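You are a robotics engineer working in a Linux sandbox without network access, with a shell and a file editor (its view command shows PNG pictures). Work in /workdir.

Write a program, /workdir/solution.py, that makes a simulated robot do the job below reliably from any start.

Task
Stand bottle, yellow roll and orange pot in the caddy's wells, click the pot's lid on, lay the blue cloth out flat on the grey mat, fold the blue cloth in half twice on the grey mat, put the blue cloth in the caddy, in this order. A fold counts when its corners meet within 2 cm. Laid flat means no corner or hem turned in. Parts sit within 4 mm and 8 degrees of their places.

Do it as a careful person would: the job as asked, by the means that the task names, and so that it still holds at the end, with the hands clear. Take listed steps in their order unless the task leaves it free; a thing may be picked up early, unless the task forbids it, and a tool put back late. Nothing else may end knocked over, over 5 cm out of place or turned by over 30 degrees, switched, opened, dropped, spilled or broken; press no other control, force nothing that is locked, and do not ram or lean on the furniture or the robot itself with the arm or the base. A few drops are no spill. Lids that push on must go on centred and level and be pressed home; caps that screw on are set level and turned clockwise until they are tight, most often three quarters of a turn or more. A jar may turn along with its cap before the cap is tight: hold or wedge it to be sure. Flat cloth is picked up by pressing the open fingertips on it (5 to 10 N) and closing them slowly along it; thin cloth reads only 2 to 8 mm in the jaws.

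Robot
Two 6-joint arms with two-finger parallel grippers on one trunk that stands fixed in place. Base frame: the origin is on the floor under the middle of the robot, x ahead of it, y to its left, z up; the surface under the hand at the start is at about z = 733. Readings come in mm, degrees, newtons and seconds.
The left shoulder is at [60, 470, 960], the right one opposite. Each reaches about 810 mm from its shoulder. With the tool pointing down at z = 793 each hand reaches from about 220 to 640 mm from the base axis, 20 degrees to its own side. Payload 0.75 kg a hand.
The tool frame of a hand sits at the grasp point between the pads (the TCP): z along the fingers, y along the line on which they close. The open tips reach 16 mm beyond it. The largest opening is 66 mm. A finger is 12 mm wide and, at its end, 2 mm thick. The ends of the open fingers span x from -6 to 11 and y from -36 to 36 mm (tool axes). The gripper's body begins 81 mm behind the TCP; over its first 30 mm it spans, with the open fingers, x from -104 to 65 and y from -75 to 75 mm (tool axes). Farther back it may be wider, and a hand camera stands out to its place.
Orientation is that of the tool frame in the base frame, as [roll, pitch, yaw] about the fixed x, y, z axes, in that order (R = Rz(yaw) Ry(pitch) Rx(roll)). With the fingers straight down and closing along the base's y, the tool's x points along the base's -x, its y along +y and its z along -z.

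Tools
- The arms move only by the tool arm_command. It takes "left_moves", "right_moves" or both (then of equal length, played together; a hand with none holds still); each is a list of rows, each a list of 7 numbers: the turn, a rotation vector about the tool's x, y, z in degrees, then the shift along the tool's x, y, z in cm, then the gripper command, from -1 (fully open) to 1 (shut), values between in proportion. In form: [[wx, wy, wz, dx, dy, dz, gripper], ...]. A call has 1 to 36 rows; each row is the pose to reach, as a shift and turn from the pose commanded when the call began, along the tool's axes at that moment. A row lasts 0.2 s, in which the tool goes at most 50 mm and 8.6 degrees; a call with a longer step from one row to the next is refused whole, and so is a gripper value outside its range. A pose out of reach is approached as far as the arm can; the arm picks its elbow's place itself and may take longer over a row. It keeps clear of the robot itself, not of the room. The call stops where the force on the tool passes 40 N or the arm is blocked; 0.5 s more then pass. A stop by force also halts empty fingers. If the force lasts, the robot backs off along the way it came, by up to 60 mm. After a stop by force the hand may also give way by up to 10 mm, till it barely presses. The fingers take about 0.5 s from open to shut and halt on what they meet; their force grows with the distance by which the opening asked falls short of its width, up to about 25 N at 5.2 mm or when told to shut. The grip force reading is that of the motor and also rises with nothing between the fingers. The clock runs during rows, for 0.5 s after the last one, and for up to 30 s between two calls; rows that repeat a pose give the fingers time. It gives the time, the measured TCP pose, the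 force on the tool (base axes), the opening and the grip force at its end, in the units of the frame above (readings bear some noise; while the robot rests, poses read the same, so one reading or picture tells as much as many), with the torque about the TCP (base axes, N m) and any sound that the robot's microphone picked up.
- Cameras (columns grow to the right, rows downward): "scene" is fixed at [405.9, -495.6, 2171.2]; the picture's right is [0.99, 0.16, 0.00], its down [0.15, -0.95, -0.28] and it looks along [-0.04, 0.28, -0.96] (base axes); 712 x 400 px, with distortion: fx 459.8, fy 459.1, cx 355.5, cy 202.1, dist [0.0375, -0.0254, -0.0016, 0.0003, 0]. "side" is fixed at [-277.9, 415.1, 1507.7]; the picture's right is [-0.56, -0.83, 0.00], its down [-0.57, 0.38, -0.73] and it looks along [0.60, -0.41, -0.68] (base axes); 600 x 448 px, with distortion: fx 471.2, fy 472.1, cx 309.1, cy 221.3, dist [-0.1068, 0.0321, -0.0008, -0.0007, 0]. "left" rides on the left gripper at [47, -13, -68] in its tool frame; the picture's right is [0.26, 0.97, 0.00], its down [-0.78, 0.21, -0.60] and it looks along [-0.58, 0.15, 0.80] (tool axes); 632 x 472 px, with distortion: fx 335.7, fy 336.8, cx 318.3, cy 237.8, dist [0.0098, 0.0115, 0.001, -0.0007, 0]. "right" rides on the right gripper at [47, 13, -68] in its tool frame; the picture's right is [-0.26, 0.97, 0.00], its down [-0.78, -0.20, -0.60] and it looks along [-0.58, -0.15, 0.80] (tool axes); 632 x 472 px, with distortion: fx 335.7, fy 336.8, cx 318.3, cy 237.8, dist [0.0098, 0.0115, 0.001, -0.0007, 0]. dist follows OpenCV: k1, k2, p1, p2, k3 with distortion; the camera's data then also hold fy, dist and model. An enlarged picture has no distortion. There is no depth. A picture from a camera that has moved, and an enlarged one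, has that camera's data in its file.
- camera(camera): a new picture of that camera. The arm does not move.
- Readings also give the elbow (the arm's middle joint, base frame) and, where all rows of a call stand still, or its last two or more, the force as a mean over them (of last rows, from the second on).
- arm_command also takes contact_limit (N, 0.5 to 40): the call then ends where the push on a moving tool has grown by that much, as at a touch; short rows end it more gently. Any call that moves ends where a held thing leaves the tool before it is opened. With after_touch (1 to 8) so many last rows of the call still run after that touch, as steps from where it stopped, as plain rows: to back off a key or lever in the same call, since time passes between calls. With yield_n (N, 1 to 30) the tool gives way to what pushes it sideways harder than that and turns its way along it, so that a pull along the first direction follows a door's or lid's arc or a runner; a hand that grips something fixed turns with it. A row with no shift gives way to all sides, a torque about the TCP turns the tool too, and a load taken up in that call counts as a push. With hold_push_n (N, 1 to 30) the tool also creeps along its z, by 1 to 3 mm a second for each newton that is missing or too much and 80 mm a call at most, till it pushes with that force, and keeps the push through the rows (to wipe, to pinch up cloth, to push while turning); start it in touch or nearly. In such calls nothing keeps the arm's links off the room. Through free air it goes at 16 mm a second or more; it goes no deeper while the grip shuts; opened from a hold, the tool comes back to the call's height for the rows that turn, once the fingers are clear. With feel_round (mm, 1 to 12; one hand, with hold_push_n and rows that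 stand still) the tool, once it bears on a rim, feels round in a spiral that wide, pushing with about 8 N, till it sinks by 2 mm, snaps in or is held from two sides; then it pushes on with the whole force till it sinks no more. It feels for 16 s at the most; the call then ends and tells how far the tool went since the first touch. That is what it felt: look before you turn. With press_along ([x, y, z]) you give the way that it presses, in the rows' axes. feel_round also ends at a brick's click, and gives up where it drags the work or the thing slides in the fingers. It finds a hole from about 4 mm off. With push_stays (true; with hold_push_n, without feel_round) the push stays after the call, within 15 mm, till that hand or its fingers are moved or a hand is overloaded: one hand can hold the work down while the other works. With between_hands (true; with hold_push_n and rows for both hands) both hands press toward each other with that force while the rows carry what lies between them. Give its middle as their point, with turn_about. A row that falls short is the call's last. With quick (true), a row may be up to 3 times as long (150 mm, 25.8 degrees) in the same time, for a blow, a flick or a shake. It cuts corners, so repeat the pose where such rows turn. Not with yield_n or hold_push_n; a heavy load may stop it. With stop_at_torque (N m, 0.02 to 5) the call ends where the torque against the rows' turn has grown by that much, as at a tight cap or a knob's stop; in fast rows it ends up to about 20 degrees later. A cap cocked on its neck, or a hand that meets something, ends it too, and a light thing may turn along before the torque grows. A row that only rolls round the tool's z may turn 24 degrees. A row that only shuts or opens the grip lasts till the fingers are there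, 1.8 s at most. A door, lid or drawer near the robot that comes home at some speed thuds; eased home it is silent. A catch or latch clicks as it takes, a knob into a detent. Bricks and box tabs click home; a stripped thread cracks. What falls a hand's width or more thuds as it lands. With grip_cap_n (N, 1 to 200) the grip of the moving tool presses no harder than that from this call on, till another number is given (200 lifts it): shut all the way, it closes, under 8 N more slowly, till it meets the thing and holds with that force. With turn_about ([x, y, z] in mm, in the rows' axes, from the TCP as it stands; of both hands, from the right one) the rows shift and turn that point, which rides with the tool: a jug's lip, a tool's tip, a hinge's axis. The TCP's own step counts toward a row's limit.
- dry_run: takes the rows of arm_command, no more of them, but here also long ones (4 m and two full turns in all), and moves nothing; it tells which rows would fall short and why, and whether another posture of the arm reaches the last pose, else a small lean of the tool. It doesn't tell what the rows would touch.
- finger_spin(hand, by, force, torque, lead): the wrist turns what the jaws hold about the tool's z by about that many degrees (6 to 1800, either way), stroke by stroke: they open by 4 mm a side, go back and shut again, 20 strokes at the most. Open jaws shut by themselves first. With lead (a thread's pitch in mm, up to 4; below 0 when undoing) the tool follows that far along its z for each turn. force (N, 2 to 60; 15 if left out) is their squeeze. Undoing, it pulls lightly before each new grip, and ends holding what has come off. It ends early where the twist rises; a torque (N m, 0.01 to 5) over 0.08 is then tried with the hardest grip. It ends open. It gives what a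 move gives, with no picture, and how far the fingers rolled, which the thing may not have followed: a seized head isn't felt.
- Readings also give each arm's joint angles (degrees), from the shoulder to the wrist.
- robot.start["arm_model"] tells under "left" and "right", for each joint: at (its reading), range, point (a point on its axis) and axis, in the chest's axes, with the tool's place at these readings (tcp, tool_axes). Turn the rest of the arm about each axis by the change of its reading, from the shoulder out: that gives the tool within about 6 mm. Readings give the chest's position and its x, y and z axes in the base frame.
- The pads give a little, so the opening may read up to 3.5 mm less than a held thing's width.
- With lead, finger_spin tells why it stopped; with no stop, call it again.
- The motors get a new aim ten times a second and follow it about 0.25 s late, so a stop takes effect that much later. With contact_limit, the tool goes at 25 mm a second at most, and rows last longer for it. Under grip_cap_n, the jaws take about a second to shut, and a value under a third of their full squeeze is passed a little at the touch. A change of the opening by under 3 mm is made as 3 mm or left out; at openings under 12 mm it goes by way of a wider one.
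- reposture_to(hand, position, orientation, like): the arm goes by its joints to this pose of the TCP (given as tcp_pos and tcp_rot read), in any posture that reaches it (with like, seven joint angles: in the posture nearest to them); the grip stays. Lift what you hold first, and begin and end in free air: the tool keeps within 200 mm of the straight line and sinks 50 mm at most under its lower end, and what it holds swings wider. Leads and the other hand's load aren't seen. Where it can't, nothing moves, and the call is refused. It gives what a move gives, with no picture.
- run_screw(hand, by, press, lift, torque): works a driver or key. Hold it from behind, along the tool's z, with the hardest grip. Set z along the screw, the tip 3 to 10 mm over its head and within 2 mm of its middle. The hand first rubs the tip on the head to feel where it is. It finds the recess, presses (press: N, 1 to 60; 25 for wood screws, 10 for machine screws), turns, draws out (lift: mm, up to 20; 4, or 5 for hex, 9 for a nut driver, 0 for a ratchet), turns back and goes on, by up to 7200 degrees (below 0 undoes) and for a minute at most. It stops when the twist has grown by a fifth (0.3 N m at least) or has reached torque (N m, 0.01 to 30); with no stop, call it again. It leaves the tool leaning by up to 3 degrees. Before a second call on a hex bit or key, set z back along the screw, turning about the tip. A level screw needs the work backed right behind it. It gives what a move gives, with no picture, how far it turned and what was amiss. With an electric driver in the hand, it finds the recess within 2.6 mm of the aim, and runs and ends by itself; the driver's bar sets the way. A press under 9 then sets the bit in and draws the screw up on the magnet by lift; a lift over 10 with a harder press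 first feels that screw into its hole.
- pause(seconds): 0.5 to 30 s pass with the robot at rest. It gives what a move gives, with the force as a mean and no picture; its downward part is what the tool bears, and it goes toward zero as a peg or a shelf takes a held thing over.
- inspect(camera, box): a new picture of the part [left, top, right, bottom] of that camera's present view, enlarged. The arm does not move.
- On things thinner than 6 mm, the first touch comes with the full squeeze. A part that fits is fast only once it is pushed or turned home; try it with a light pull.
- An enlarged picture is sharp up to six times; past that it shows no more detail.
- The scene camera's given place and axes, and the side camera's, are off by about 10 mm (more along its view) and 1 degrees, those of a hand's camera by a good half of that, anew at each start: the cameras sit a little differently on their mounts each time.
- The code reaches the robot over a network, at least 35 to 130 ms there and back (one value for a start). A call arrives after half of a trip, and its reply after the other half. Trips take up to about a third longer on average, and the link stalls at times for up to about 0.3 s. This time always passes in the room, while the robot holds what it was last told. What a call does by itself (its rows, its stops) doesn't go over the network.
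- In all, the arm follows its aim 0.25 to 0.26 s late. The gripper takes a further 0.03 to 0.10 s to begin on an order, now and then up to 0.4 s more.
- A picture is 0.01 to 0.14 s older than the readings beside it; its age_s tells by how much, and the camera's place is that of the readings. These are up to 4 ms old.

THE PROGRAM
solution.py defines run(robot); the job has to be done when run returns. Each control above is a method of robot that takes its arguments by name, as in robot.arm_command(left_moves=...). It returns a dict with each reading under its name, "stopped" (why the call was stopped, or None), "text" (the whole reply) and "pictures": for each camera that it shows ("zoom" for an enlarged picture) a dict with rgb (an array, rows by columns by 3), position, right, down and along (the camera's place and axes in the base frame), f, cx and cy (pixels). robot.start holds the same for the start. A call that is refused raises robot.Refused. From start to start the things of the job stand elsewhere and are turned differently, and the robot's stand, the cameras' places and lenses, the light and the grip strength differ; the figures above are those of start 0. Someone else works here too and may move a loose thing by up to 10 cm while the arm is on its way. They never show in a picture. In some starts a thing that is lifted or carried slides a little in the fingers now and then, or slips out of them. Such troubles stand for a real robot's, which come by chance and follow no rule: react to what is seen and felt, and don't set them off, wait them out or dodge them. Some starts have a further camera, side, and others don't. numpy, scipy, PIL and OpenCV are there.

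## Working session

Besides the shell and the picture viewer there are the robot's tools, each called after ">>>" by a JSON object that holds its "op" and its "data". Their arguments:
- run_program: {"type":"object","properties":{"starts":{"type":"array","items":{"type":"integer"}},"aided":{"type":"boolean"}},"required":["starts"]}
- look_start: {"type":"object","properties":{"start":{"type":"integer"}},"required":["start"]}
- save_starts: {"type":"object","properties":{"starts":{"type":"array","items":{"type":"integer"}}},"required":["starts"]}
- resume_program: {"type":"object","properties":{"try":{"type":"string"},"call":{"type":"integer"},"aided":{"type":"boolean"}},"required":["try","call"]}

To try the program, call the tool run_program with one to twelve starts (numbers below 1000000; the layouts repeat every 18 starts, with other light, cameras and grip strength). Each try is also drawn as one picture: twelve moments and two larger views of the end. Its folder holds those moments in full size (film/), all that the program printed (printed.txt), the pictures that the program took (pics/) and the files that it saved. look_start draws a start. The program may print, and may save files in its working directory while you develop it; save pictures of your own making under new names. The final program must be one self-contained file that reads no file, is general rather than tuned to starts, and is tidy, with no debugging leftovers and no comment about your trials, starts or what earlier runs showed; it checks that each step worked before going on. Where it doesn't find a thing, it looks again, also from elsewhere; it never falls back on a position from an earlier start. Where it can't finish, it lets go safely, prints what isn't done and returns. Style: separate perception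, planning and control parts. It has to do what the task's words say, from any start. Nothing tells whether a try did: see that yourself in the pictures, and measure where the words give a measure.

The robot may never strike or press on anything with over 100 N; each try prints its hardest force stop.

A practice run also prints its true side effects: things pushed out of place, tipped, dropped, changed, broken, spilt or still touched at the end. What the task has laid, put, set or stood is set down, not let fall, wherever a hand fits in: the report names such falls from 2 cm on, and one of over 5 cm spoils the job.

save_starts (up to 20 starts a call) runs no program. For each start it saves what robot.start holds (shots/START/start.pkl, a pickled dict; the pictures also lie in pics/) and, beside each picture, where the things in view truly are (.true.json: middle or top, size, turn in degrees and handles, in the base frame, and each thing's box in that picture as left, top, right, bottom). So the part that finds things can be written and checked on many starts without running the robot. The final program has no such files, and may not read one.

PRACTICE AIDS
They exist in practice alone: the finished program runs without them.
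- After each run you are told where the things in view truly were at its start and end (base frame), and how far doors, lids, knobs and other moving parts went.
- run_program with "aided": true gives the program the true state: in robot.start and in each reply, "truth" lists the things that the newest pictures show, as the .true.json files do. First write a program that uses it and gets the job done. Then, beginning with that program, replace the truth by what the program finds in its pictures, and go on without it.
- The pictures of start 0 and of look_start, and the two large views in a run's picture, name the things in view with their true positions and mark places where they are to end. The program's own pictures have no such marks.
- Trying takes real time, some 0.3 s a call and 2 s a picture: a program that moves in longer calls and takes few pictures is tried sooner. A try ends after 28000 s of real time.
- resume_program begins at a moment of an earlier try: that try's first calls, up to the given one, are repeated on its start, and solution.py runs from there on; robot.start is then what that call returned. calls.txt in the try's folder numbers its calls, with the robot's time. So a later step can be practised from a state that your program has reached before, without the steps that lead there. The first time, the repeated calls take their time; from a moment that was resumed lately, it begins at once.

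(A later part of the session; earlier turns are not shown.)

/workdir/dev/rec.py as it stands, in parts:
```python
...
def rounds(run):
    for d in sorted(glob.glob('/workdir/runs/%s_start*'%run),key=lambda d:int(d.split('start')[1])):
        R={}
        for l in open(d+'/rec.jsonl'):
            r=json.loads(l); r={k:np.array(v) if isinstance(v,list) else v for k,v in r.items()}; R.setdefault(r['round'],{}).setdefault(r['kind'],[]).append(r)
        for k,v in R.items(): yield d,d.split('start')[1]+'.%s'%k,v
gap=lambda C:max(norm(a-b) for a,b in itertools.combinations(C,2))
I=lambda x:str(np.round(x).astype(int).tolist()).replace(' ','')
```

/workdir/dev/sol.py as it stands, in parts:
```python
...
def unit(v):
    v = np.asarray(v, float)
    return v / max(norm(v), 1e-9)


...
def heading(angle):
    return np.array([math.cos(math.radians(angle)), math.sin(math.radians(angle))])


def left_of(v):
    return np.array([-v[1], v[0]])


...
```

```bash
cd /workdir && ls dev && grep -l -i "face" dev/e*.py; cat dev/cw.py; cat dev/e81.py; cat dev/e83.py
```

```text
__pycache__
a1.py
base.py
calib.py
calib2.py
cl.py
cl2.py
cl3.py
cl4.py
crop.py
cw.py
drift.py
drift2.py
ds.pkl
ds.py
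e1.py
e10.py
e11.py
e12.py
e2.py
e20.py
e21.py
e22.py
e23.py
e24.py
e25.py
e26.py
e3.py
e30.py
e31.py
e32.py
e33.py
e34.count
e34.py
e35.count
e35.py
e36.count
e36.py
e37.count
e37.py
e38.count
e38.py
e39.count
e39.py
e4.py
e40.count
e40.py
e41.py
e42.py
e43.py
e44.count
e44.py
e45.count
e45.py
e46.count
e46.py
e47.py
e48.count
e48.py
e49.count
e49.py
e5.py
e50.py
e51.py
e52.py
e53.py
e54.py
e55.py
e6.py
e60.py
e61.py
e62.py
e63.py
e64.py
e65.count
e65.py
e66.py
e67.py
e68.count
e68.py
e69.count
e69.py
e7.py
e70.count
e70.py
e71.py
e72.py
e73.py
e74.py
e75.count
e75.py
e76.count
e76.py
e77.py
e78.py
e79.py
e8.py
e80.py
e81.count
e81.py
e82.count
e82.py
e83.count
e83.py
e9.py
fingers.py
fm.py
full.py
fw.py
hang.py
hooks.py
hv.py
lay18.py
layouts.py
lv.py
meas.py
ms.py
multi.py
rec.py
sol.py
stiff.py
t1.py
t10.py
t11.py
t2.py
t3.py
t30.py
t31.py
t32.py
t33.py
t4.py
t40.py
t41.py
t42.py
t43.py
t5.py
t50.py
t51.py
t6.py
t7.py
t8.py
t9.py
util.py
v45.py
v46.py
zc.py
dev/e68.py
def true_corners(rig, mat):
    c = rig.robot.thing('blue cloth') if rig.robot.truth else None
    if not c: return None, None
    m = SHOT.setdefault('mat', None) or rig.robot.thing('grey mat') or next((t for t in rig.robot.start['truth'] if t['name'] == 'grey mat'), None)
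    SHOT['mat'] = m
    if not m: return np.array(c['own_corners']), c['lies_open']
    return apply(mat.pose @ inverse(plan_pose(m['top'], 0)), c['own_corners']), c['lies_open']
SHOT = {}
def watch_cloth(rig, mat):
    g = globals(); g['print'] = lambda *a: log(rig.robot.n, *a); n = itertools.count(); old = find_cloth
    def fc(view, low, high, *a, **k):
        r = old(view, low, high, *a, **k)
        if high[1] - low[1] > 700 and r: SHOT['wide'] = view; return r
        name = '%03d' % rig.robot.n; save_view(view, 'v_' + name); SHOT['name'] = name
        lo, hi = np.array([215, mat.centre[1]-230]), np.array([mat.centre[0]+225, mat.centre[1]+470]); P = plan_grid(lo, hi, 1.0); im = 0
        for v in (SHOT.get('wide', view), view):
            px = v.project(at_height(P, 735)).astype(np.float32); part = cv2.remap(v.rgb, px[...,0], px[...,1], cv2.INTER_CUBIC)
            im = np.where(v.inside(px)[..., None], part, im)
        im = np.ascontiguousarray(im[::-1, ::-1, ::-1]).clip(0,255).astype(np.uint8); U = lambda q: (int(hi[1]-q[1]), int(hi[0]-q[0])); SHOT['U'] = U
        C, op = true_corners(rig, mat)
        if C is not None:
            for k_, q in enumerate(C):
                u = U(view.on_plane(view.project(q), 735)); cv2.circle(im, u, 2, (0,0,255), -1); cv2.putText(im, 'ABCD'[k_], (u[0]+4,u[1]-4), 0, .6, (0,0,255), 2)
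        if mat.centre[1] > -900 and r is not None and r.outline[:,1].max() < mat.centre[1]+225:
            im = im[:, 245:]; U0 = U; SHOT['U'] = lambda q: (U0(q)[0]-245, U0(q)[1]); im = np.ascontiguousarray(im)
        SHOT['im'] = im; cv2.imwrite('a_' + name + '.png', im)
        t = ''
        if r:
            q = Quad(r); t = 'spread %.2f diam %.0f' % (r.spread, np.linalg.norm(r.outline[::3,None]-r.outline[::3],axis=2).max())
            if r.spread > .75 or SHOT.get('folding'): t += ' len %s skew %.0f blunt %s wav %.1f c %s' % (q.lengths.round(), q.skew, q.blunt, q.waviness, (q.corners.mean(0)-mat.centre).round())
        if C is not None and SHOT.get('folding'): t += ' gaps %s' % np.array([norm(a-b) for a, b in itertools.combinations(C, 2)]).round()
        log('LOOK', name, op, t, *([C.astype(int).tolist()] if SHOT.get('folding') and C is not None else []))
        return r
    g['find_cloth'] = fc
    def mark(pinches):
        if 'im' not in SHOT: return
        for p in pinches:
            j = p.jaws; a, b = (SHOT['U'](j.middle(j.opening) + s*j.way*j.opening/2) for s in (1, -1)); cv2.line(SHOT['im'], a, b, (0,255,255) if p.arm.side > 0 else (0,255,0), 2)
        cv2.imwrite('a_' + SHOT['name'] + '.png', SHOT['im'])
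    def pn(r, h, ps, *a):
        mark(ps); return ['%s y%d l%d -> %.1f' % (p.arm.name[0], wrap(p.yaw), p.lean, p.arm.opening) for p in ps]
    wrap_log(None, 'cloth_share', lambda r, v, *a: (save_view(v, 'p_%03d' % rig.robot.n), '%.2f' % r)[1:])
    wrap_log(ClothHands, 'pinch', pn)
    wrap_log(SpreadPlanner, 'plan_combing', lambda r, *a: (mark([r]), r.arm.name, r.lean)[1:] if r else None)
    wrap_log(SpreadPlanner, 'plan', lambda r, s, *a: (r.kind, len(r.pinches), r.along.round(), 'stalled', s.stalled))
    wrap_log(ClothHands, 'stretch', lambda r, h, bar, *a: ('%.0f' % bar.length,) if a[-1] else None)
    wrap_log(ClothHands, 'carry', lambda r, h, *a: None if r else ('LOST', rig.left.opening, rig.right.opening))
def resume(robot, path):
    rig, more = load_state(robot, path); mat = Mat(*more['mat']); table = Table(rig, mat); table.caddy = Caddy(more['caddy'], PARTS)
    watch_cloth(rig, mat); return rig, mat, table, ClothWork(rig, table)
def keep_state(rig, table, name): save_state(rig, name, mat=(table.mat.centre, table.mat.yaw), caddy=table.caddy.pose)
def side_shot(rig, name, pts, cam='side'):
    if cam in rig.fixed_views: save_view(rig.close_up(pts, cam), 'a_%03d' % rig.robot.n + name)
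def near_shot(rig, p, r=100, name='s', cam='side'):
    side_shot(rig, name, box_points((p[0]-r,p[0]+r),(p[1]-r,p[1]+r),(max(p[2]-r*1.4,733),p[2]+r/4),1000), cam)
def counter(name):
    p = '/workdir/dev/' + name + '.count'; k = int(open(p).read()) if os.path.exists(p) else 0; open(p, 'w').write(str(k+1)); return k

def hshot(rig, arm, tag=''):
    v = rig.hand_view(arm); cv2.imwrite('a_%03d%s.png' % (rig.robot.n, tag), v.rgb[60:330, 110:530, ::-1].astype(np.uint8))
def tc(work, tag):
    work.rig.robot.camera(camera='scene'); C = true_corners(work.rig, work.mat)[0]; log('   ', tag, C.round().astype(int).tolist())
def quiet_look(work):
    f, SHOT['folding'] = SHOT.get('folding'), 0; q = Quad(work.look()); SHOT['folding'] = f; os.remove('a_%s.png' % SHOT['name']); return q
def watch_folds(work, shots=1):
    rig = work.rig; old = Fold.aim_again
    def aim(s, cloth):
        was = s.target.copy(); old(s, cloth); log('     aim', (s.target - was).round().tolist(), '->', s.target.round().tolist())
        if shots < 2: os.remove('a_%s.png' % SHOT['name'])
        if shots > 1: near_shot(rig, (rig.left.tips + rig.right.tips) / 2, 170, 'm')
    Fold.aim_again = aim
    wrap_log(None, 'find_corner', lambda r, v, *a: save_view(v, 'c_%03d' % rig.robot.n))
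    wrap_log(ClothWork, '_follow', lambda r, w, f, bar: (rig.robot.n, r.tolist(), 'lifts', f.lifts, 'tgt', f.target.round().tolist(), 'tips', [a.tips.round().tolist() for a in bar.arms]))
def rebase(rig):
    for a in rig.arms: rig.reposture(a, park_pose(a))
def tray_shot(work,tag='t'):
    rig=work.rig; c=work.table.caddy.point(TRAY_CENTRE); P=box_points((c[0]-130,c[0]+130),(c[1]-130,c[1]+130),(735,770),1000)
    side_shot(rig,tag,P,'scene'); C=true_corners(rig,work.mat)[0]; log('TRAY',np.array([norm(a-b) for a, b in itertools.combinations(C, 2)]).round(),(apply(inverse(work.table.caddy.pose),C)-(0,-35,0)).round().tolist())
def tipshot(rig, arm, tag=''):
    v = rig.fixed_views['scene']; r = rig.robot.inspect(camera=arm.name, box=[218, 95, 418, 245]); im = r['pictures']['zoom']['rgb'][..., ::-1].astype(np.uint8)
    im = cv2.resize((255*(im/255.)**.7).astype(np.uint8), (400, 300), interpolation=cv2.INTER_AREA); cv2.putText(im, tag, (5, 290), 0, .7, (0, 0, 255), 2); cv2.imwrite('t_%03d.png' % rig.robot.n, im)

def plan_shot(rig,mat,lo,hi,tag,name=None):
    v=rig.close_up(box_points((lo[0],hi[0]),(lo[1],hi[1]),(735,735),1000)); P=plan_grid(lo,hi,.6); px=v.project(at_height(P,738)).astype(np.float32)
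    save_view(v,'w_%03d'%rig.robot.n)
    im=np.ascontiguousarray(cv2.remap(v.rgb,px[...,0],px[...,1],cv2.INTER_CUBIC)[::-1,::-1,::-1]).clip(0,255).astype(np.uint8)
    C=true_corners(rig,mat)[0]
    for q in ([] if C is None else C):
        q=v.on_plane(v.project(q),738); cv2.circle(im,(int((hi[1]-q[1])/.6),int((hi[0]-q[0])/.6)),2,(0,0,255),-1)
    cv2.putText(im,tag,(5,im.shape[0]-8),0,.6,(0,0,255),2); cv2.imwrite('t_%03d.png'%rig.robot.n,im); return C
exec(open('/workdir/dev/cw.py').read())
def run(robot):
    rig,mat,table,work=resume(robot,'/workdir/runs/107_start40/folded0.pkl'); rebase(rig); H=work.hands; a=rig.right; ob=table.obstacles()
    v=counter('e81')
    q=quiet_look(work); c=table.caddy.point(TRAY_CENTRE)
    s=plan_stowing(a,q,table.caddy,ob)
    F=inverse(plan_pose(c[:2],s.way,734)); log('way',s.way,'pinch',s.pinch.yaw,s.pinch.lean,s.lean)
    def show(tag):
        p=a.tips; P=box_points((p[0]-150,p[0]+150),(p[1]-150,p[1]+150),(735,p[2]),1000)
        save_view(rig.close_up(P,'side'),'s_%03d'%rig.robot.n)
        C=true_corners(rig,mat)[0]; y,l=yaw_and_lean(a.pose)
        log(tag,'tips',apply(F,p).round(),'yaw %.0f'%wrap(y-s.way),'lean',(F[:2,:2]@l).round(),apply(F,C).round().astype(int).tolist(),'gap %.0f'%max(norm(x-y) for x,y in itertools.combinations(C,2)),a.opening)
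    H.pinch([s.pinch],s.pinch); show('lifted'); H.carry(s.way_over(),speed=120); show('hang'); W=s.way_in()
    for part in (W[:3],W[3:]):
        H.carry(part,speed=70)
        if part[-1] is W[-1]: rig.settle(W[-1],2)
        show('in')
    H.release([a],heading(s.way),6.0); show('let'); SHOT['folding']=1; work.look(); plan_shot(rig,mat,c[:2]-140,c[:2]+140,'end')
exec(open('/workdir/dev/cw.py').read())
V=[[('far',20,3.0),('far',20,3.0),('far',20,2.3),('far',20,3.7),('far',18,1.6),('diag',22,3.0),('diag',22,2.3)]]
def run(robot):
    rig,mat,table,work=resume(robot,'/workdir/runs/107_start40/folded0.pkl'); rebase(rig); H=work.hands; a=rig.left; ob=table.obstacles()
    v=counter('e83')
    def TC(): rig.robot.camera(camera='scene'); return true_corners(rig,mat)[0][[1,2,3,0]]
    for dr,depth,h0 in V[v%len(V)]:
        q=quiet_look(work); O=q.corners[2]; ax,ay=unit(q.corners[3]-O),unit(q.corners[1]-O)
        pt,way={'diag':(O,unit(ax+ay)),'far':(O+18*ay,ax),'side':(O+28*ax,ay)}[dr]
        j=Jaws(q.cloth.entry(pt,way),way,depth); j.THICKNESS=h0
        p=plan_pinches(a,[(0,j)],-40,ob)[0][1]; F=inverse(plan_pose(j.edge,bearing(way),734)); C0=TC()
        H._close([p],880); op=a.opening; rig.lift_off({a:p.lifted_pose()}); C1=TC(); tips=a.tips
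        tipshot(rig,a,'%s %d %.1f'%(dr,depth,h0))
        H.put_back([p]); C2=TC(); G=lambda C:'%.0f'%max(norm(x-y) for x,y in itertools.combinations(C,2)); I=lambda C:apply(F,C).round().astype(int).tolist()
        log(dr,depth,h0,'lean',p.lean,'open',op,'\n  before',I(C0),G(C0),'\n  lifted',I(C1),G(C1),'tips',I(tips),'\n  after ',I(C2),G(C2))
    park(rig); plan_shot(rig,mat,q.corners.mean(0)-110,q.corners.mean(0)+110,'end')
```

```bash
cd /workdir && cat dev/rec.py dev/a1.py; cat dev/multi.py; ls runs | tail -30
```

```text
import json,glob,sys,numpy as np,itertools
sys.path.insert(0,'/workdir/dev')
from sol import *
np.set_printoptions(precision=0,suppress=True,linewidth=220)
def rounds(run):
    for d in sorted(glob.glob('/workdir/runs/%s_start*'%run),key=lambda d:int(d.split('start')[1])):
        R={}
        for l in open(d+'/rec.jsonl'):
            r=json.loads(l); r={k:np.array(v) if isinstance(v,list) else v for k,v in r.items()}; R.setdefault(r['round'],{}).setdefault(r['kind'],[]).append(r)
        for k,v in R.items(): yield d,d.split('start')[1]+'.%s'%k,v
gap=lambda C:max(norm(a-b) for a,b in itertools.combinations(C,2))
I=lambda x:str(np.round(x).astype(int).tolist()).replace(' ','')
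from rec import *
for d,n,R in rounds(sys.argv[1]):
    if 'stowed' not in R: continue
    s=R['stowed'][0]; c=apply(s['caddy'],at_height(TRAY_CENTRE,0)); h=R.get('hanging',[None])[0]
    if not h: print(n,'no hang'); continue
    F=inverse(plan_pose(c[:2],h['way'],734)); i=R['in'][0]
    print(n,s['view'],'e%d sw%d pl%d'%(s['end'],h['sway'],h['plean']),'op',h['open'],'rm%d'%h['room'],'gaps',I([gap(R['fold2'][0]['C']),gap(h['C']),gap(i['C']),gap(s['C'])]),'hang',I(apply(F,h['C'].mean(0))-apply(F,h['tips'])),'hl',I(F[:2,:2]@h['lean']),'tips',I(apply(F,i['tips'])),'end',I(apply(F,s['C'])))
exec(open('/workdir/dev/cw.py').read())
import json
_run=run; _cal=calibrate; TURNS=16; ROUNDS=3; TRIALS=True; PLACES=(0,70,135,200,277,0,102,168,232)
def rec(kind,**k):
    with open('rec.jsonl','a') as f: f.write(json.dumps(dict(kind=kind,n=SHOT['rig'].robot.n,round=SHOT.get('round'),**{a:np.asarray(b).round(1).tolist() if isinstance(b,np.ndarray) else b for a,b in k.items()}))+'\n')
def run(robot):
    robot=Spy(robot); g=globals(); t0=time.time()
    def cal(rig):
        mat=_cal(rig); watch_cloth(rig,mat); SHOT['rig']=rig; SHOT['M']=mat; return mat
    g['calibrate']=cal
    TC=lambda: true_corners(SHOT['rig'],SHOT['M'])[0]
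    def look_rec(w,kind,**k):
        q=Quad(w.look()); rec(kind,C=TC(),quad=q.corners,view=SHOT['name'],blunt=q.blunt,wav=float(q.waviness),**k); return q
    old=Fold.aim_again
    def aim(s,cloth):
        was=s.target.copy(); old(s,cloth); log('     aim',(s.target-was).round().tolist()); os.remove('a_%s.png'%SHOT['name'])
        rec('drawn',C=TC(),target=s.target,tips=np.array([a.tips for a in SHOT['rig'].arms]),open=[a.opening for a in SHOT['rig'].arms])
    Fold.aim_again=aim
    wrap_log(None,'find_corner',lambda r,v,*a:save_view(v,'c_%03d'%robot.n))
    wrap_log(ClothWork,'_follow',lambda r,w,f,bar:(robot.n,r.tolist(),f.lifts))
    rel=ClothHands.release
    def release(h,arms,along,*a):
        f=SHOT.pop('fold',None)
        if f:
            c=f.target.mean(0); hw=norm(f.target[0]-f.target[1])/2+35
            C=plan_shot(h.rig,SHOT['M'],c-(180,hw),c+(40,hw),'held'); rec('held',C=C,target=f.target,tips=np.array([a.tips for a in arms]),lifts=f.lifts,layers=f.layers,view='w_%03d'%robot.n)
        rel(h,arms,along,*a)
    ClothHands.release=release
    fo=ClothWork._fold
    def _fold(w,f): SHOT['fold']=f; return fo(w,f)
    ClothWork._fold=_fold
    def folded(w,sides):
        kind={(HALF_SIDE,CLOTH_SIDE):'fold1',(CLOTH_SIDE,HALF_SIDE):'turned'}.get(sides,'fold2')
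        q=look_rec(w,kind); C=TC(); d=np.sort([norm(a-b) for a,b in itertools.combinations(C,2)]); gap=d[-1] if kind=='fold2' else d[1]
        log('RESULT',kind,'%.0f'%gap,'judged',is_folded(q,sides)); return q if gap<(35 if kind=='fold2' else 26) else None
    ClothWork._folded=folded
    def stow(h,s):
        def T(tag): h.rig.robot.camera(camera='scene'); rec(tag,C=TC(),tips=s.pinch.arm.tips,way=s.way,lean=yaw_and_lean(s.arm.pose)[1],plean=int(s.pinch.lean),pturn=float(wrap(s.yaw-s.way)),sway=Stowing.SWAY,room=float(s._room(s.lean)),open=s.arm.opening)
        stops=s.way_in()
        if h.carry(s.way_over(),speed=120):
            T('hanging'); h.carry(stops[:-2],speed=70); h.carry(stops[-2:],speed=70); h.rig.settle(stops[-1],3.0,tries=2); T('in')
        h.release([s.arm],heading(s.way),-10.0)
    ClothHands.stow=stow
    RNG=np.random.default_rng(int(abs(robot.start['left_tcp_pos'][0]*10+robot.start['right_tcp_pos'][1]*1000)+time.time()))
    OPTS=[(2.3,18,0,-6),(1.5,18,0,-6),(1.5,18,3,-6),(2.3,18,0,-14),(1.5,21,4,-12),(1.2,24,None,0)]
    def option(j,o):
        h0,d,dl,dip=OPTS[o]; j.__init__(j.edge,j.way,d); j.THICKNESS=h0
        j.roll=j.level if dl is None else lambda w:np.interp(d-w,(2+dl,7+dl,max(d-7,7+dl),d),(j.level(max(w,d-2-dl)),dip,dip,6))
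        return j
    cl=ClothHands._close
    def _close(h,ps,height):
        f=SHOT.get('f2')
        if f and f.pinches[f.end] in ps:
            o=SHOT['o']=int(RNG.integers(5)); option(f.pinches[f.end].jaws,o); log('OPTION',o)
        cl(h,ps,height)
    ClothHands._close=_close
    fp=Fold.plan
    def fplan(f,*a):
        r=fp(f,*a); SHOT['f2']=f if r and f.layers==2 else None; return r
    Fold.plan=fplan
    cs=cloth_share
    def share(v,P):
        r=cs(v,P)
        if SHOT.get('f2') and not SHOT.get('trial'): f=SHOT['f2']; p=f.pinches[f.end]; rec('check',o=SHOT['o'],share=r,open=p.arm.opening,lean=int(p.lean),C=TC(),tips=p.arm.tips)
        return r
    g['cloth_share']=share
    def trials(w,q,end):
        SHOT['trial']=1; H=w.hands; rig=w.rig; a=rig.arms[end]; o=int(RNG.integers(6))
        for k,place in enumerate(PLACES):
            q=quiet_look(w); ob=w.table.obstacles(); o=(o+1)%6
            near=q.corners[3 if end==0 else 0]; far=q.corners[2 if end==0 else 1]; closed=q.corners[0 if end==0 else 3]
            al=unit(closed-near) if place==0 else unit(far-near); pt=near+(place or 16)*al
            j=option(hem_jaws(q.cloth,pt,al)[0][1],o); ps=plan_pinches(a,[(0,j)],bearing(al)+180 if place==0 else 0,ob)
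            if not ps: continue
            p=ps[0][1]; C0=TC(); opens=[]
            n0=robot.n; H._close([p],880); opens.append(a.opening); calls=robot.n-n0
            rig.lift_off({a:p.lifted_pose()}); share=cloth_share(rig.hand_view(a),j.swept()); tipshot(rig,a,'o%d p%d %s %.2f'%(o,place,opens,share)); shot='t_%03d'%robot.n
            robot.camera(camera='scene'); C1=TC(); tips=a.tips; H.put_back([p]); robot.camera(camera='scene')
            rec('trial',o=o,place=place,opens=opens,lifted=a.opening,share=share,lean=int(p.lean),C0=C0,C1=C1,C2=TC(),tips=tips,edge=j.edge,way=j.way,shot=shot,calls=calls)
        w.look()
    def pack(w):
        for n in range(ROUNDS):
            SHOT['round']=n; SHOT['folding']=0; keep_state(w.rig,w.table,'heap%d'%n); q=w.spread(TURNS); keep_state(w.rig,w.table,'flat%d'%n); SHOT['folding']=1
            end=uncovered_end(q); rec('flat',C=TC(),quad=q.corners,end=end,view=SHOT['name'])
            if n==ROUNDS-1 and TRIALS:
                q=w.fold(q,1,end); q=q and w.turn(q,end)
                if q: trials(w,q,end)
                break
            q=w.fold_twice(q,end)
            if q:
                Stowing.SWAY=float(RNG.choice([0,35])); keep_state(w.rig,w.table,'folded%d'%n); r=w.stow(q,end); q=look_rec(w,'stowed',caddy=w.table.caddy.pose.round(3).tolist(),ok=bool(r),end=end)
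                log('RESULT stow %.0f'%max(norm(a-b) for a,b in itertools.combinations(TC(),2)),r,'overhang %.0f'%overhang(q.cloth,w.table.caddy))
            if time.time()-t0>2600: break
    ClothWork.pack=pack
    pc=pack_caddy
    def pk(*a):
        try: pc(*a)
        except Exception:
            import traceback; log(traceback.format_exc()); raise
    g['pack_caddy']=pk
    _run(robot); log('END',robot.n,round(time.time()-t0))
093_start40
094_start40
095_start40
096_start40
097_start40
098_start40
099_start40
100_start40
101_start40
102_start40
103_start40
104_start40
105_start40
106_start48
106_start49
106_start50
106_start51
106_start52
106_start53
106_start54
106_start55
106_start56
106_start57
106_start58
106_start59
107_start40
108_start40
109_start40
110_start40
111_start40
```

```bash
cd /workdir && cat dev/e68.py; cd dev; cat > a2.py <<'E'
from rec import *
for d,n,R in rounds(sys.argv[1]):
    if 'stowed' not in R or 'hanging' not in R: continue
    f=R['fold2'][0]; s=R['stowed'][0]; h=R['hanging'][0]; i=R['in'][0]; end=s['end']
    q=f['quad']; K=q[3*end]; O=q[(3*end+2)%4]
    # frames: u = K->O, v = toward P
    P=q[1] if end==0 else q[2]; Q=q[3] if end==0 else q[0]
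    print(n,'end',end,'open',h['open'])
    C=f['C']; u=unit(O-K); v=left_of(u); 
    def show(tag,C,u):
        v=left_of(u)*(1 if end else -1); D=C-C.mean(0); print('   ',tag,'u',I(D[:,:2]@u),'v',I(D[:,:2]@v),'z',I(D[:,2]),'gap %.0f'%gap(C))
    show('fold',C,u); w=-heading(h['way']); show('hang',h['C'],w); show('in  ',i['C'],w); show('end ',s['C'],w)
E
python3 a2.py 106
```

```text
exec(open('/workdir/dev/cw.py').read())
def sched(j,h0,h1,a=1,b=8):
    j.roll=lambda w:min(13.0,math.degrees(math.atan2(np.interp(j.depth-w,(a,b),(h0,h1)),w+2)))
def run(robot):
    rig,mat,table,work=resume(robot,'/workdir/runs/078_start40/flat0.pkl'); rebase(rig); ob=table.obstacles(); H=work.hands; a=rig.right
    v=counter('e68')%2
    sets=[((1.45,1.45,22),(1.45,1.45,16),(2.5,0,22),(1.45,1.45,30)),((2.5,-1,18),(1.45,1.45,26),(0.7,0.7,22),(2.5,0,30))][v]
    for k,(h0,h1,d) in enumerate(sets):
        q=quiet_look(work)
        if k==0:
            A,B=q.side(3)[::-1]; al=unit(B-A); pt=A+17*al; face=bearing(al)+180
        else:
            A,B=q.side(0); al=unit(B-A); pt=A+(20+65*k)*al; face=90
        j=hem_jaws(q.cloth,pt,al,2,d)[0][1]; sched(j,h0,h1)
        p=plan_pinches(a,[(0,j)],face,ob)[0][1]
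        def show(tag):
            tipshot(rig,a,'h%.1f>%.1f d%d %s %.1f'%(h0,h1,d,tag,a.opening)); rig.robot.camera(camera='scene'); C=true_corners(rig,mat)[0]
            fs=[apply(a.pose,[1.1,s*(a.opening/2+1),16])-at_height(j.anchor,733) for s in (1,-1)]; fs=sorted([np.array([x[:2]@j.way,x[2]]) for x in fs],key=lambda x:x[0])
            log(h0,h1,d,tag,a.opening,'outer',fs[0],'inner',fs[1],*([C[[0,3]].round().astype(int).tolist()] if k==0 else []))
        rig.travel({a:p.pose(CLOTH_Z+40)},height=880,opening=j.opening); rig.touch_down({a:p.pose()},8.)
        ws=np.linspace(a.opening,0,int(a.opening/3.3)+1)[1:]
        rig.play({a:[(p.closing_pose(w),w) for w in ws[ws>d-11]]},hold_push_n=8.); show('mid')
        for _ in range(2):
            if rig.play({a:[(p.closing_pose(w),w) for w in ws[ws<=d-11]]},hold_push_n=8.): break
        rig.lift_off({a:shifted(p.pose(CLOTH_Z+42,0),at_height(22*p.jaws.way,0))}); show('up'); H.put_back(p)
    work.look()
48.1 end 0 open 3.6
    fold u [3,3,-8,2] v [-1,-6,-5,12] z [0,0,1,0] gap 20
    hang u [-2,-1,4,0] v [7,-19,-6,18] z [-4,-3,8,0] gap 36
    in   u [5,1,2,-8] v [9,-23,-2,15] z [-4,2,4,-3] gap 39
    end  u [5,1,2,-9] v [9,-23,-2,15] z [-4,2,4,-2] gap 39
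49.0 end 0 open 5.0
    fold u [1,0,-4,3] v [4,-6,-7,9] z [-2,-2,2,1] gap 18
    hang u [-5,-9,7,7] v [-1,-13,8,6] z [-4,1,7,-3] gap 28
    in   u [3,0,-5,2] v [-2,-18,11,9] z [-1,-1,2,0] gap 30
    end  u [3,-1,-5,2] v [-1,-18,10,10] z [-1,-1,2,0] gap 28
49.1 end 0 open 3.6
    fold u [-11,1,4,6] v [2,-2,5,-5] z [4,-2,0,-2] gap 20
    hang u [18,-6,-8,-4] v [-2,-1,6,-3] z [8,-1,-2,-4] gap 29
    in   u [-6,2,-4,8] v [-2,3,-1,0] z [6,-2,0,-2] gap 16
    end  u [-5,0,-4,8] v [-1,1,0,0] z [4,-1,0,-2] gap 14
50.1 end 0 open 3.5
    fold u [-15,1,7,7] v [-7,13,-4,-1] z [3,0,-1,-2] gap 26
    hang u [8,4,-5,-8] v [-14,12,4,-3] z [14,2,-6,-10] gap 30
    in   u [-7,-3,4,6] v [-13,15,1,-4] z [1,0,2,-2] gap 28
    end  u [-6,-3,5,5] v [-13,15,1,-3] z [1,0,1,-1] gap 28
51.1 end 1 open 4.2
    fold u [-5,0,3,3] v [-2,1,1,0] z [2,2,-2,-2] gap 9
    hang u [9,-3,-6,0] v [-1,9,1,-8] z [3,0,-5,2] gap 17
    in   u [4,0,3,-7] v [-2,15,0,-14] z [3,2,-3,-1] gap 31
    end  u [4,0,3,-7] v [-2,15,0,-14] z [3,1,-3,-1] gap 30
52.0 end 0 open 4.1
    fold u [4,0,2,-6] v [-1,-8,3,6] z [-1,-4,8,-2] gap 16
    hang u [0,4,1,-5] v [-1,-14,8,7] z [-8,1,-3,9] gap 23
    in   u [-3,-17,8,11] v [-9,8,-5,6] z [-1,-1,2,1] gap 28
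    end  u [-2,-16,7,11] v [-8,8,-6,6] z [-1,0,1,1] gap 28
52.1 end 0 open 4.1
    fold u [0,-1,-3,4] v [-2,-1,1,2] z [-5,-7,10,3] gap 17
    hang u [-3,-3,7,-1] v [-4,-8,8,3] z [-4,4,3,-3] gap 19
    in   u [10,2,-23,11] v [-3,11,-3,-5] z [-2,-4,6,0] gap 35
    end  u [9,2,-22,11] v [-2,11,-4,-5] z [-2,-4,5,1] gap 34
53.0 end 1 open 3.0
    fold u [1,1,-7,4] v [2,12,-9,-5] z [-2,-2,4,-2] gap 23
    hang u [-11,-8,19,0] v [-3,13,9,-19] z [-4,-2,10,-4] gap 37
    in   u [7,4,-4,-6] v [-20,20,40,-40] z [-6,0,6,0] gap 81
    end  u [5,7,3,-16] v [-17,16,39,-38] z [-3,-7,7,2] gap 80
53.1 end 0 open 3.3
    fold u [-3,-5,2,5] v [-9,-4,7,5] z [0,0,0,-2] gap 17
    hang u [14,6,-8,-12] v [-13,8,12,-7] z [2,-6,2,2] gap 33
    in   u [5,10,-8,-7] v [-21,8,14,-1] z [1,2,-2,-1] gap 38
    end  u [8,10,-10,-8] v [-20,9,14,-2] z [1,1,-1,-1] gap 38
54.0 end 1 open 3.7
    fold u [-6,3,2,2] v [-7,1,4,2] z [4,-4,-2,2] gap 15
    hang u [13,-7,-9,4] v [2,-8,2,5] z [4,1,-5,-1] gap 24
    in   u [3,-8,1,3] v [-3,-6,7,2] z [4,-5,-2,3] gap 16
    end  u [3,-7,1,3] v [-3,-5,7,2] z [4,-5,-2,4] gap 16
54.1 end 1 open 3.0
    fold u [-3,9,-4,-1] v [1,12,-14,0] z [-2,-4,10,-4] gap 32
    hang u [0,3,20,-22] v [-6,13,3,-9] z [9,-14,-8,12] gap 47
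    in   u [-12,16,13,-17] v [-6,16,6,-17] z [-3,-4,10,-2] gap 46
    end  u [-12,16,13,-17] v [-6,16,7,-17] z [-3,-4,10,-2] gap 47
55.0 end 1 open 3.0
    fold u [-2,7,-3,-1] v [-5,7,2,-4] z [-2,1,5,-4] gap 15
    hang u [-16,-1,27,-10] v [-3,3,8,-7] z [0,-2,2,0] gap 44
    in   u [-2,2,9,-10] v [13,2,11,-26] z [-9,-1,9,0] gap 42
    end  u [-2,2,10,-11] v [15,2,10,-27] z [-8,0,8,0] gap 43
56.0 end 1 open 3.2
    fold u [4,1,3,-8] v [-5,5,7,-7] z [-4,-2,0,6] gap 18
    hang u [-15,-5,10,9] v [-3,2,8,-8] z [-2,-6,2,6] gap 28
    in   u [-6,1,1,3] v [-1,8,3,-10] z [-2,-2,0,3] gap 19
    end  u [-6,2,2,3] v [0,8,3,-11] z [-2,-2,0,2] gap 20
56.1 end 0 open 4.1
    fold u [2,2,-5,2] v [-6,14,0,-9] z [-3,-4,10,-4] gap 23
    hang u [-6,-1,10,-3] v [3,9,-1,-10] z [4,-10,2,4] gap 24
    in   u [-7,13,4,-9] v [2,10,1,-13] z [-1,-2,5,-2] gap 32
    end  u [-8,11,6,-10] v [3,11,0,-14] z [-1,-2,6,-2] gap 32
57.1 end 0 open 3.1
    fold u [-3,1,1,2] v [0,4,0,-4] z [2,1,-1,-1] gap 9
    hang u [8,5,-7,-5] v [1,0,4,-5] z [4,2,-1,-6] gap 17
    in   u [-3,-1,-1,5] v [0,3,6,-10] z [2,0,-4,2] gap 18
    end  u [-2,-1,-1,4] v [-1,3,7,-10] z [1,1,-4,1] gap 19
58.0 end 0 open 3.0
    fold u [-1,6,-3,-1] v [0,8,-4,-4] z [2,6,-3,-5] gap 18
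    hang u [5,11,-6,-10] v [10,17,-13,-14] z [6,0,-1,-4] gap 37
    in   u [-3,3,-1,0] v [16,20,-17,-18] z [2,5,-3,-5] gap 40
    end  u [-2,3,-1,-1] v [16,20,-17,-18] z [0,6,-2,-4] gap 39
59.0 end 1 open 2.9
    fold u [9,-1,5,-13] v [6,-8,-7,9] z [-3,-1,-3,6] gap 26
    hang u [-7,2,11,-6] v [1,-1,-13,13] z [-6,-1,-1,8] gap 33
    in   u [6,-3,1,-4] v [-1,-4,-14,19] z [2,3,8,-13] gap 39
    end  u [6,-3,1,-4] v [-2,-4,-14,19] z [2,2,7,-12] gap 38
59.1 end 1 open 3.5
    fold u [-8,2,3,2] v [0,7,-3,-5] z [3,-1,0,-2] gap 13
    hang u [1,14,-3,-12] v [-16,27,12,-22] z [16,-7,-14,4] gap 56
    in   u [-2,3,9,-10] v [-27,33,23,-29] z [6,-4,-2,0] gap 63
    end  u [-2,2,9,-10] v [-27,33,23,-29] z [7,-4,-3,1] gap 64
```

```bash
cd /workdir && cat runs/110_start40/printed.txt | cut -c1-220 | head -60; cat runs/111_start40/printed.txt | cut -c1-220 | head -40; cat dev/lay18.py; ls pics | tail
```

```text
import json,glob,cv2,numpy as np
tiles=[]
for k in range(18):
    t=json.load(open(sorted(glob.glob('/workdir/shots/%d/pics/*scene*.true.json'%k))[0]))['things']
    mat=[x for x in t if x['name']=='grey mat'][0]['top']; c=[x for x in t if x['name']=='caddy' and 'centre' in x][0]
    im=np.full((230,390,3),255,np.uint8); U=lambda p:(int((130-p[1])*.5),int((mat[0]+230-p[0])*.5))
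    cv2.rectangle(im,U((mat[0]+220,300)),U((mat[0]-223,-900)),(200,200,200),1)
    cv2.rectangle(im,U((mat[0]+185,mat[1]+185)),U((mat[0]-185,mat[1]-185)),(150,150,150),-1)
    a=np.radians(c['yaw']); R=np.array([[np.cos(a),-np.sin(a)],[np.sin(a),np.cos(a)]]); P=lambda p:np.array(c['centre'][:2])+R@np.array(p)
    cv2.polylines(im,[np.array([U(P(p)) for p in ((-98,-133),(98,-133),(98,63),(-98,63))])],True,(0,128,0),2)
    for p,r,col in (((-70,98),20,(255,0,0)),((6,98),26,(0,128,255)),((76,98),14,(0,200,200))): cv2.circle(im,U(P(p)),int(r/2+2),col,-1)
    x0=max(mat[0]-165,295)+10; cv2.rectangle(im,U((x0,73)),U((x0+146,-73)),(200,100,50),-1)
    cv2.putText(im,str(k),(5,20),0,.7,(0,0,255),2); tiles.append(im)
cv2.imwrite('/workdir/pics/m.png',np.vstack([np.hstack(tiles[i:i+4]+[np.full_like(tiles[0],255)]*(4-len(tiles[i:i+4]))) for i in range(0,18,4)]))
a.png
b.png
m.png
m1.png
m2.png
scenes0.png
scenes1.png
scenes2.png
v.png
```

```bash
cd /workdir && ls runs/110_start40 runs/111_start40; cat runs/110_start40/*.txt | cut -c1-220 | grep -v '^[0-9]* *arm' | head -80; python3 dev/lay18.py
```

```text
runs/110_start40:
a_626s.png
a_626s.view
a_648s.png
a_648s.view
a_671s.png
a_671s.view
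a_693s.png
a_693s.view
a_714s.png
a_714s.view
calls.txt
film
film.png
log.txt
pics
printed.txt
solution.py
t_625.png
t_647.png
t_670.png
t_692.png
t_713.png
t_719.png
v_611.png
v_611.view
v_633.png
v_633.view
v_655.png
v_655.view
v_678.png
v_678.view
v_700.png
v_700.view
w_719.png
w_719.view

runs/111_start40:
calls.txt
film
film.png
log.txt
pics
printed.txt
solution.py
t_621.png
t_639.png
t_656.png
t_677.png
t_696.png
t_716.png
t_736.png
t_741.png
v_611.png
v_611.view
v_628.png
v_628.view
v_646.png
v_646.view
v_663.png
v_663.view
v_684.png
v_684.view
v_703.png
v_703.view
v_723.png
v_723.view
w_741.png
w_741.view
1 3.0 s arm_command
2 3.1 s camera
3 6.0 s arm_command
4 6.0 s camera
5 9.1 s arm_command
6 9.2 s camera
7 11.6 s arm_command
8 11.7 s camera
9 15.9 s arm_command
10 16.0 s camera
11 19.3 s arm_command
12 19.4 s camera
13 21.8 s arm_command
14 21.9 s camera
15 24.5 s arm_command
16 26.8 s arm_command
17 26.9 s camera
18 29.8 s arm_command
19 29.9 s camera
20 32.5 s arm_command
21 32.6 s camera
22 36.8 s arm_command
23 36.9 s camera
24 40.2 s arm_command
25 40.4 s camera
26 42.8 s arm_command
27 42.9 s camera
28 45.6 s arm_command
29 48.1 s inspect
30 49.0 s inspect
31 49.9 s inspect
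32 50.0 s inspect
33 50.1 s inspect
34 55.2 s arm_command
35 55.3 s camera
36 56.7 s arm_command
37 56.8 s camera
38 59.7 s arm_command
39 60.7 s arm_command
40 62.0 s arm_command
41 63.0 s arm_command
42 64.0 s arm_command
43 64.1 s camera
44 65.2 s arm_command
45 65.3 s camera
46 66.5 s arm_command
47 66.6 s camera
48 67.8 s arm_command
49 67.9 s camera
50 69.1 s arm_command
51 69.2 s camera
52 70.4 s arm_command
53 70.5 s camera
54 72.1 s arm_command
55 75.0 s arm_command
56 77.0 s arm_command
57 79.6 s arm_command
58 79.7 s inspect
59 79.8 s inspect
60 79.9 s inspect
61 85.2 s arm_command
62 85.4 s camera
63 86.8 s arm_command
64 88.0 s arm_command
65 88.1 s camera
66 91.0 s arm_command
67 92.1 s arm_command
68 93.4 s arm_command
69 94.9 s arm_command
70 95.0 s inspect
71 96.2 s arm_command
72 96.3 s camera
73 97.5 s arm_command
74 97.6 s camera
75 98.8 s arm_command
76 98.8 s camera
77 100.0 s arm_command
78 100.1 s camera
79 101.3 s arm_command
80 101.4 s camera
```

View /workdir/pics/m.png

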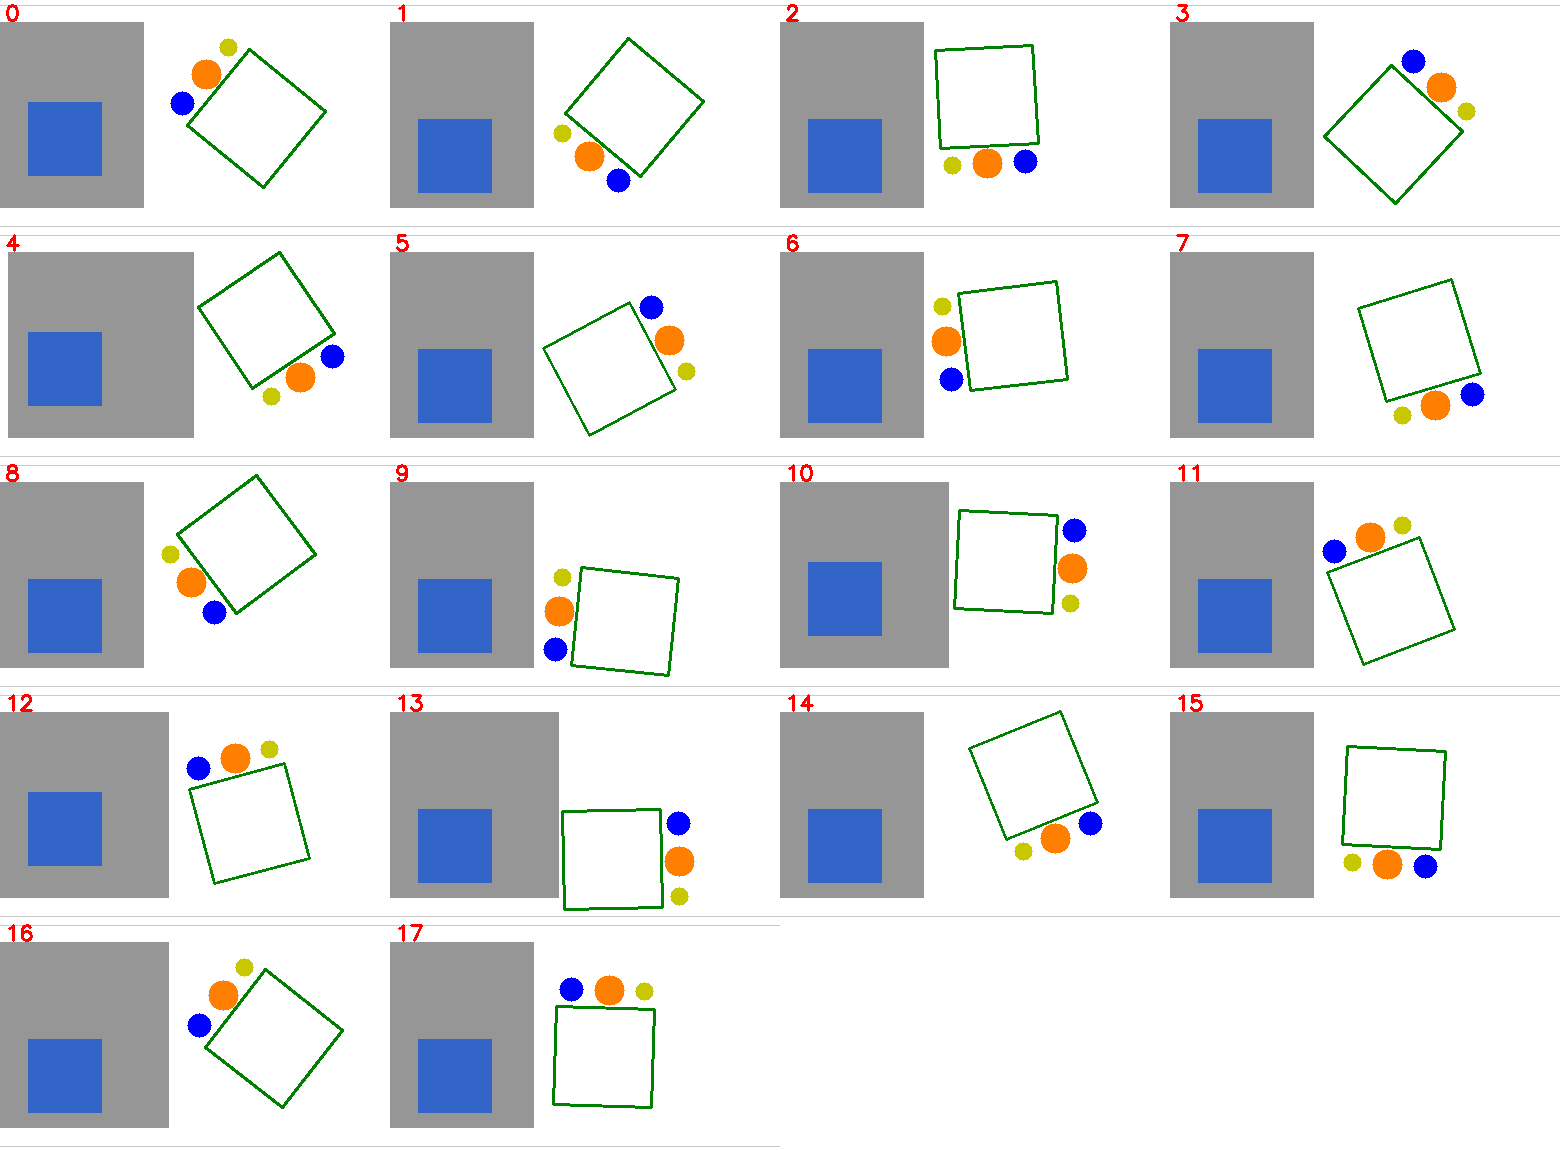

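```bash
cd /workdir && grep -v LOOK runs/110_start40/log.txt | cut -c1-200; grep -v LOOK runs/111_start40/log.txt | cut -c1-200; cat dev/e79.py; cat dev/e80.py; cat dev/e77.py dev/e78.py
```

```text
flap diag 24 5 lean 0 open 1.9 
  before [[0, -10, 0], [9, -9, 10], [-5, 5, 0], [3, -8, 4]] 22 
  lifted [[16, -11, 0], [47, -10, 28], [46, -1, 32], [19, -10, 4]] 45 tips [48, -2, 21] 
  after  [[12, -12, 0], [11, -6, 14], [3, 6, 12], [15, -10, 2]] 24
flap far 22 5 lean 8 open 1.9 
  before [[24, -19, 0], [19, -16, 14], [5, -13, 12], [25, -16, 2]] 24 
  lifted [[44, -26, 0], [49, -19, 25], [46, -11, 23], [46, -22, 4]] 27 tips [47, 2, 23] 
  after  [[34, -25, 0], [23, -22, 12], [8, -18, 9], [36, -22, 2]] 29
   [text] 665 ['stopped in row 7 (left hand): the held thing left the tool; the commanded pose is now the measured one']
   [text] 666 ['stopped in row 2 (left hand): the held thing left the tool; the commanded pose is now the measured one']
   [text] 667 ['stopped in row 2 (left hand): the held thing left the tool; the commanded pose is now the measured one']
flap side 22 5 lean 0 open 7.2 
  before [[-1, 1, 0], [2, 11, 12], [7, 26, 9], [2, -2, 2]] 29 
  lifted [[7, 10, 0], [42, 12, 63], [42, 27, 48], [15, 0, 10]] 72 tips [40, 0, 43] 
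  after  [[5, 9, 0], [-1, 14, 16], [9, 30, 9], [7, 6, 5]] 24
flap diag 28 6.5 lean 0 open 3.0 
  before [[7, -12, 0], [0, -13, 16], [-5, 5, 9], [11, -13, 5]] 24 
  lifted [[14, -14, 0], [52, -16, 45], [50, 1, 36], [21, -14, 8]] 59 tips [52, -2, 23] 
  after  [[7, -13, 0], [-5, -15, 14], [-9, 6, 5], [11, -13, 2]] 28
wad diag 50 6 lean 0 open 6.1 
  before [[8, -12, 0], [-3, -13, 14], [-7, 8, 5], [13, -12, 2]] 28 
  lifted [[30, -18, 0], [66, -15, 40], [70, -3, 34], [71, -18, 30]] 55 tips [73, -1, 21] 
  after  [[25, -13, 0], [18, -12, 19], [26, 0, 12], [31, -12, 10]] 20
far 20 3.0 lean 4 open 1.5 
  before [[18, -11, 10], [-2, -10, 0], [13, -14, 4], [12, -18, 0]] 22 
  lifted [[57, -10, 40], [36, -7, 21], [37, -19, 3], [36, -23, 0]] 47 tips [45, 2, 24] 
  after  [[22, -16, 4], [5, -10, 0], [34, -20, 3], [33, -23, 0]] 30
far 20 3.0 lean 0 open 1.9 
  before [[14, -11, 4], [-2, -3, 0], [25, -17, 3], [23, -19, 0]] 30 
  lifted [[43, -10, 19], [44, -4, 21], [48, -18, 4], [46, -22, 0]] 28 tips [45, 1, 22] 
  after  [[14, -10, 2], [3, -5, 5], [32, -16, 3], [30, -19, 0]] 31
far 20 2.3 lean 0 open 1.5 
  before [[11, -9, 2], [0, -4, 5], [29, -16, 3], [27, -18, 0]] 31 
  lifted [[43, -11, 20], [42, -4, 19], [54, -18, 3], [52, -20, 0]] 27 tips [44, -3, 21] 
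  after  [[16, -11, 2], [11, -2, 4], [37, -16, 3], [35, -18, 0]] 30
far 20 3.7 lean 0 open 0.8 
  before [[6, -14, 2], [2, -4, 4], [28, -19, 3], [25, -21, 0]] 30 
  lifted [[42, -7, 29], [23, -17, 0], [51, -24, 20], [40, -29, 0]] 36 tips [44, 1, 22] 
  after  [[12, -15, 13], [3, -14, 2], [36, -29, 2], [34, -29, 0]] 36
far 18 1.6 lean 0 open 1.5 
  before [[9, -7, 13], [0, -5, 2], [32, -21, 2], [30, -21, 0]] 36 
  lifted [[38, -5, 27], [18, -21, 0], [41, -27, 2], [38, -29, 0]] 37 tips [39, 1, 22] 
  after  [[11, -14, 14], [1, -15, 1], [40, -28, 2], [38, -29, 0]] 41
diag 22 3.0 lean 0 open 1.9 
  before [[0, 4, 14], [-7, 11, 1], [9, -26, 2], [7, -26, 0]] 41 
  lifted [[45, -1, 56], [45, 9, 42], [12, -23, 3], [8, -23, 0]] 71 tips [47, 1, 31] 
  after  [[-10, 0, 21], [-15, 14, 0], [2, -26, 2], [-1, -25, 0]] 43
diag 22 2.3 lean 0 open 1.9 
  before [[1, -1, 21], [-3, 12, 0], [14, -27, 2], [11, -26, 0]] 43 
  lifted [[44, 2, 50], [45, 13, 31], [12, -24, 3], [9, -24, 0]] 67 tips [46, 3, 28] 
  after  [[5, -2, 24], [-2, 9, 10], [13, -27, 2], [9, -26, 0]] 41
exec(open('/workdir/dev/multi.py').read())
def pack_caddy(rig,undone):
    SHOT['rig']=rig; rebase(rig); w=SHOT['work']; w.pack()
_multi=run
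def run(robot):
    rig,mat,table,work=resume(robot,'/workdir/runs/103_start40/heap0.pkl'); SHOT['M']=mat; SHOT['work']=work; g=globals(); g['ROUNDS']=1; g['PLACES']=(0,70)
    g['Spy']=lambda r:rig.robot; g['Rig']=lambda r:rig
    _multi(robot)
exec(open('/workdir/dev/cw.py').read())
def gaps(work,tag):
    work.rig.robot.camera(camera='scene'); C=true_corners(work.rig,work.mat)[0]; log('   ',tag,C.round().astype(int).tolist(),np.array([norm(a-b) for a,b in itertools.combinations(C,2)]).round())
def run(robot):
    rig,mat,table,work=resume(robot,'/workdir/runs/078_start40/flat0.pkl'); rebase(rig); H=work.hands
    cb=ClothHands.comb
    def comb(h,s):
        gaps(work,'before comb'); c=s.jaws.anchor; plan_shot(rig,mat,c-70,c+70,'before'); cb(h,s); park(rig); gaps(work,'after comb'); plan_shot(rig,mat,c-70,c+70,'after')
    ClothHands.comb=comb
    SHOT['folding']=1; q=Quad(work.look())
    ClothWork._folded=lambda w,sides:Quad(w.look())
    q=work.fold_twice(q,0); keep_state(rig,table,'folded0')
exec(open('/workdir/dev/multi.py').read())
def pack_caddy(rig,undone):
    SHOT['rig']=rig; rebase(rig); w=SHOT['work']; q=Quad(w.look()); SHOT['folding']=1; log('STOW',w.stow(q,1)); w.pack()
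_multi=run
def run(robot):
    rig,mat,table,work=resume(robot,'/workdir/runs/098_start40/folded0.pkl'); SHOT['M']=mat; SHOT['work']=work; g=globals(); g['ROUNDS']=1
    g['Spy']=lambda r:rig.robot; g['Rig']=lambda r:rig
    _multi(robot)
exec(open('/workdir/dev/cw.py').read())
def comb(work,q,k,h,shots=True):
    rig=work.rig; ob=work.table.obstacles(); way=unit(q.corners.mean(0)-q.corners[k]); b=q.blunt[k]
    j=Jaws(q.corners[k]+b*way,way,b+8); j.opening=min(2*b+20,62); j.roll=lambda w:-math.degrees(math.atan2(h,max(w,8)+2))
    p=cheapest(pl for a in rig.arms for pl in plan_pinches(a,[(0,j)],bearing(way),ob,1))[1]; a=p.arm; log('comb',a.name,p.yaw,p.lean)
    def show(tag):
        tipshot(rig,a,tag); rig.robot.camera(camera='scene'); C=true_corners(rig,work.mat)[0]; c=min(C,key=lambda c:norm(c[:2]-q.corners[k]))-at_height(q.corners[k],733)
        fs=sorted([np.array([(x[:2]-q.corners[k])@way,x[2]-733]) for x in (apply(a.pose,[1.1,s*(a.opening/2+1),16]) for s in (1,-1))],key=lambda x:x[0])
        log(tag,a.opening,'outer',fs[0],'inner',fs[1],'corner',np.array([c[:2]@way,c[:2]@left_of(way),c[2]]))
    rig.travel({a:p.pose(CLOTH_Z+40,0)},height=880,opening=0); rig.touch_down({a:p.pose(CLOTH_Z,0)},5.); show('down')
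    ws=np.linspace(0,j.opening,13)[1:]
    for part in (ws[:4],ws[4:8],ws[8:]):
        rig.play({a:[(p.pose(CLOTH_Z+5,w),w) for w in part]},hold_push_n=5.); show('w')
    rig.lift_off({a:p.pose(CLOTH_Z+40,j.opening)}); show('up')
def run(robot):
    rig,mat,table,work=resume(robot,'/workdir/runs/103_start40/heap0.pkl'); rebase(rig)
    for h in (1.2,0.3):
        q=Quad(work.look()); k=q.blunt.argmax()
        if q.blunt[k]<6: break
        comb(work,q,k,h)
    else: work.look()
```

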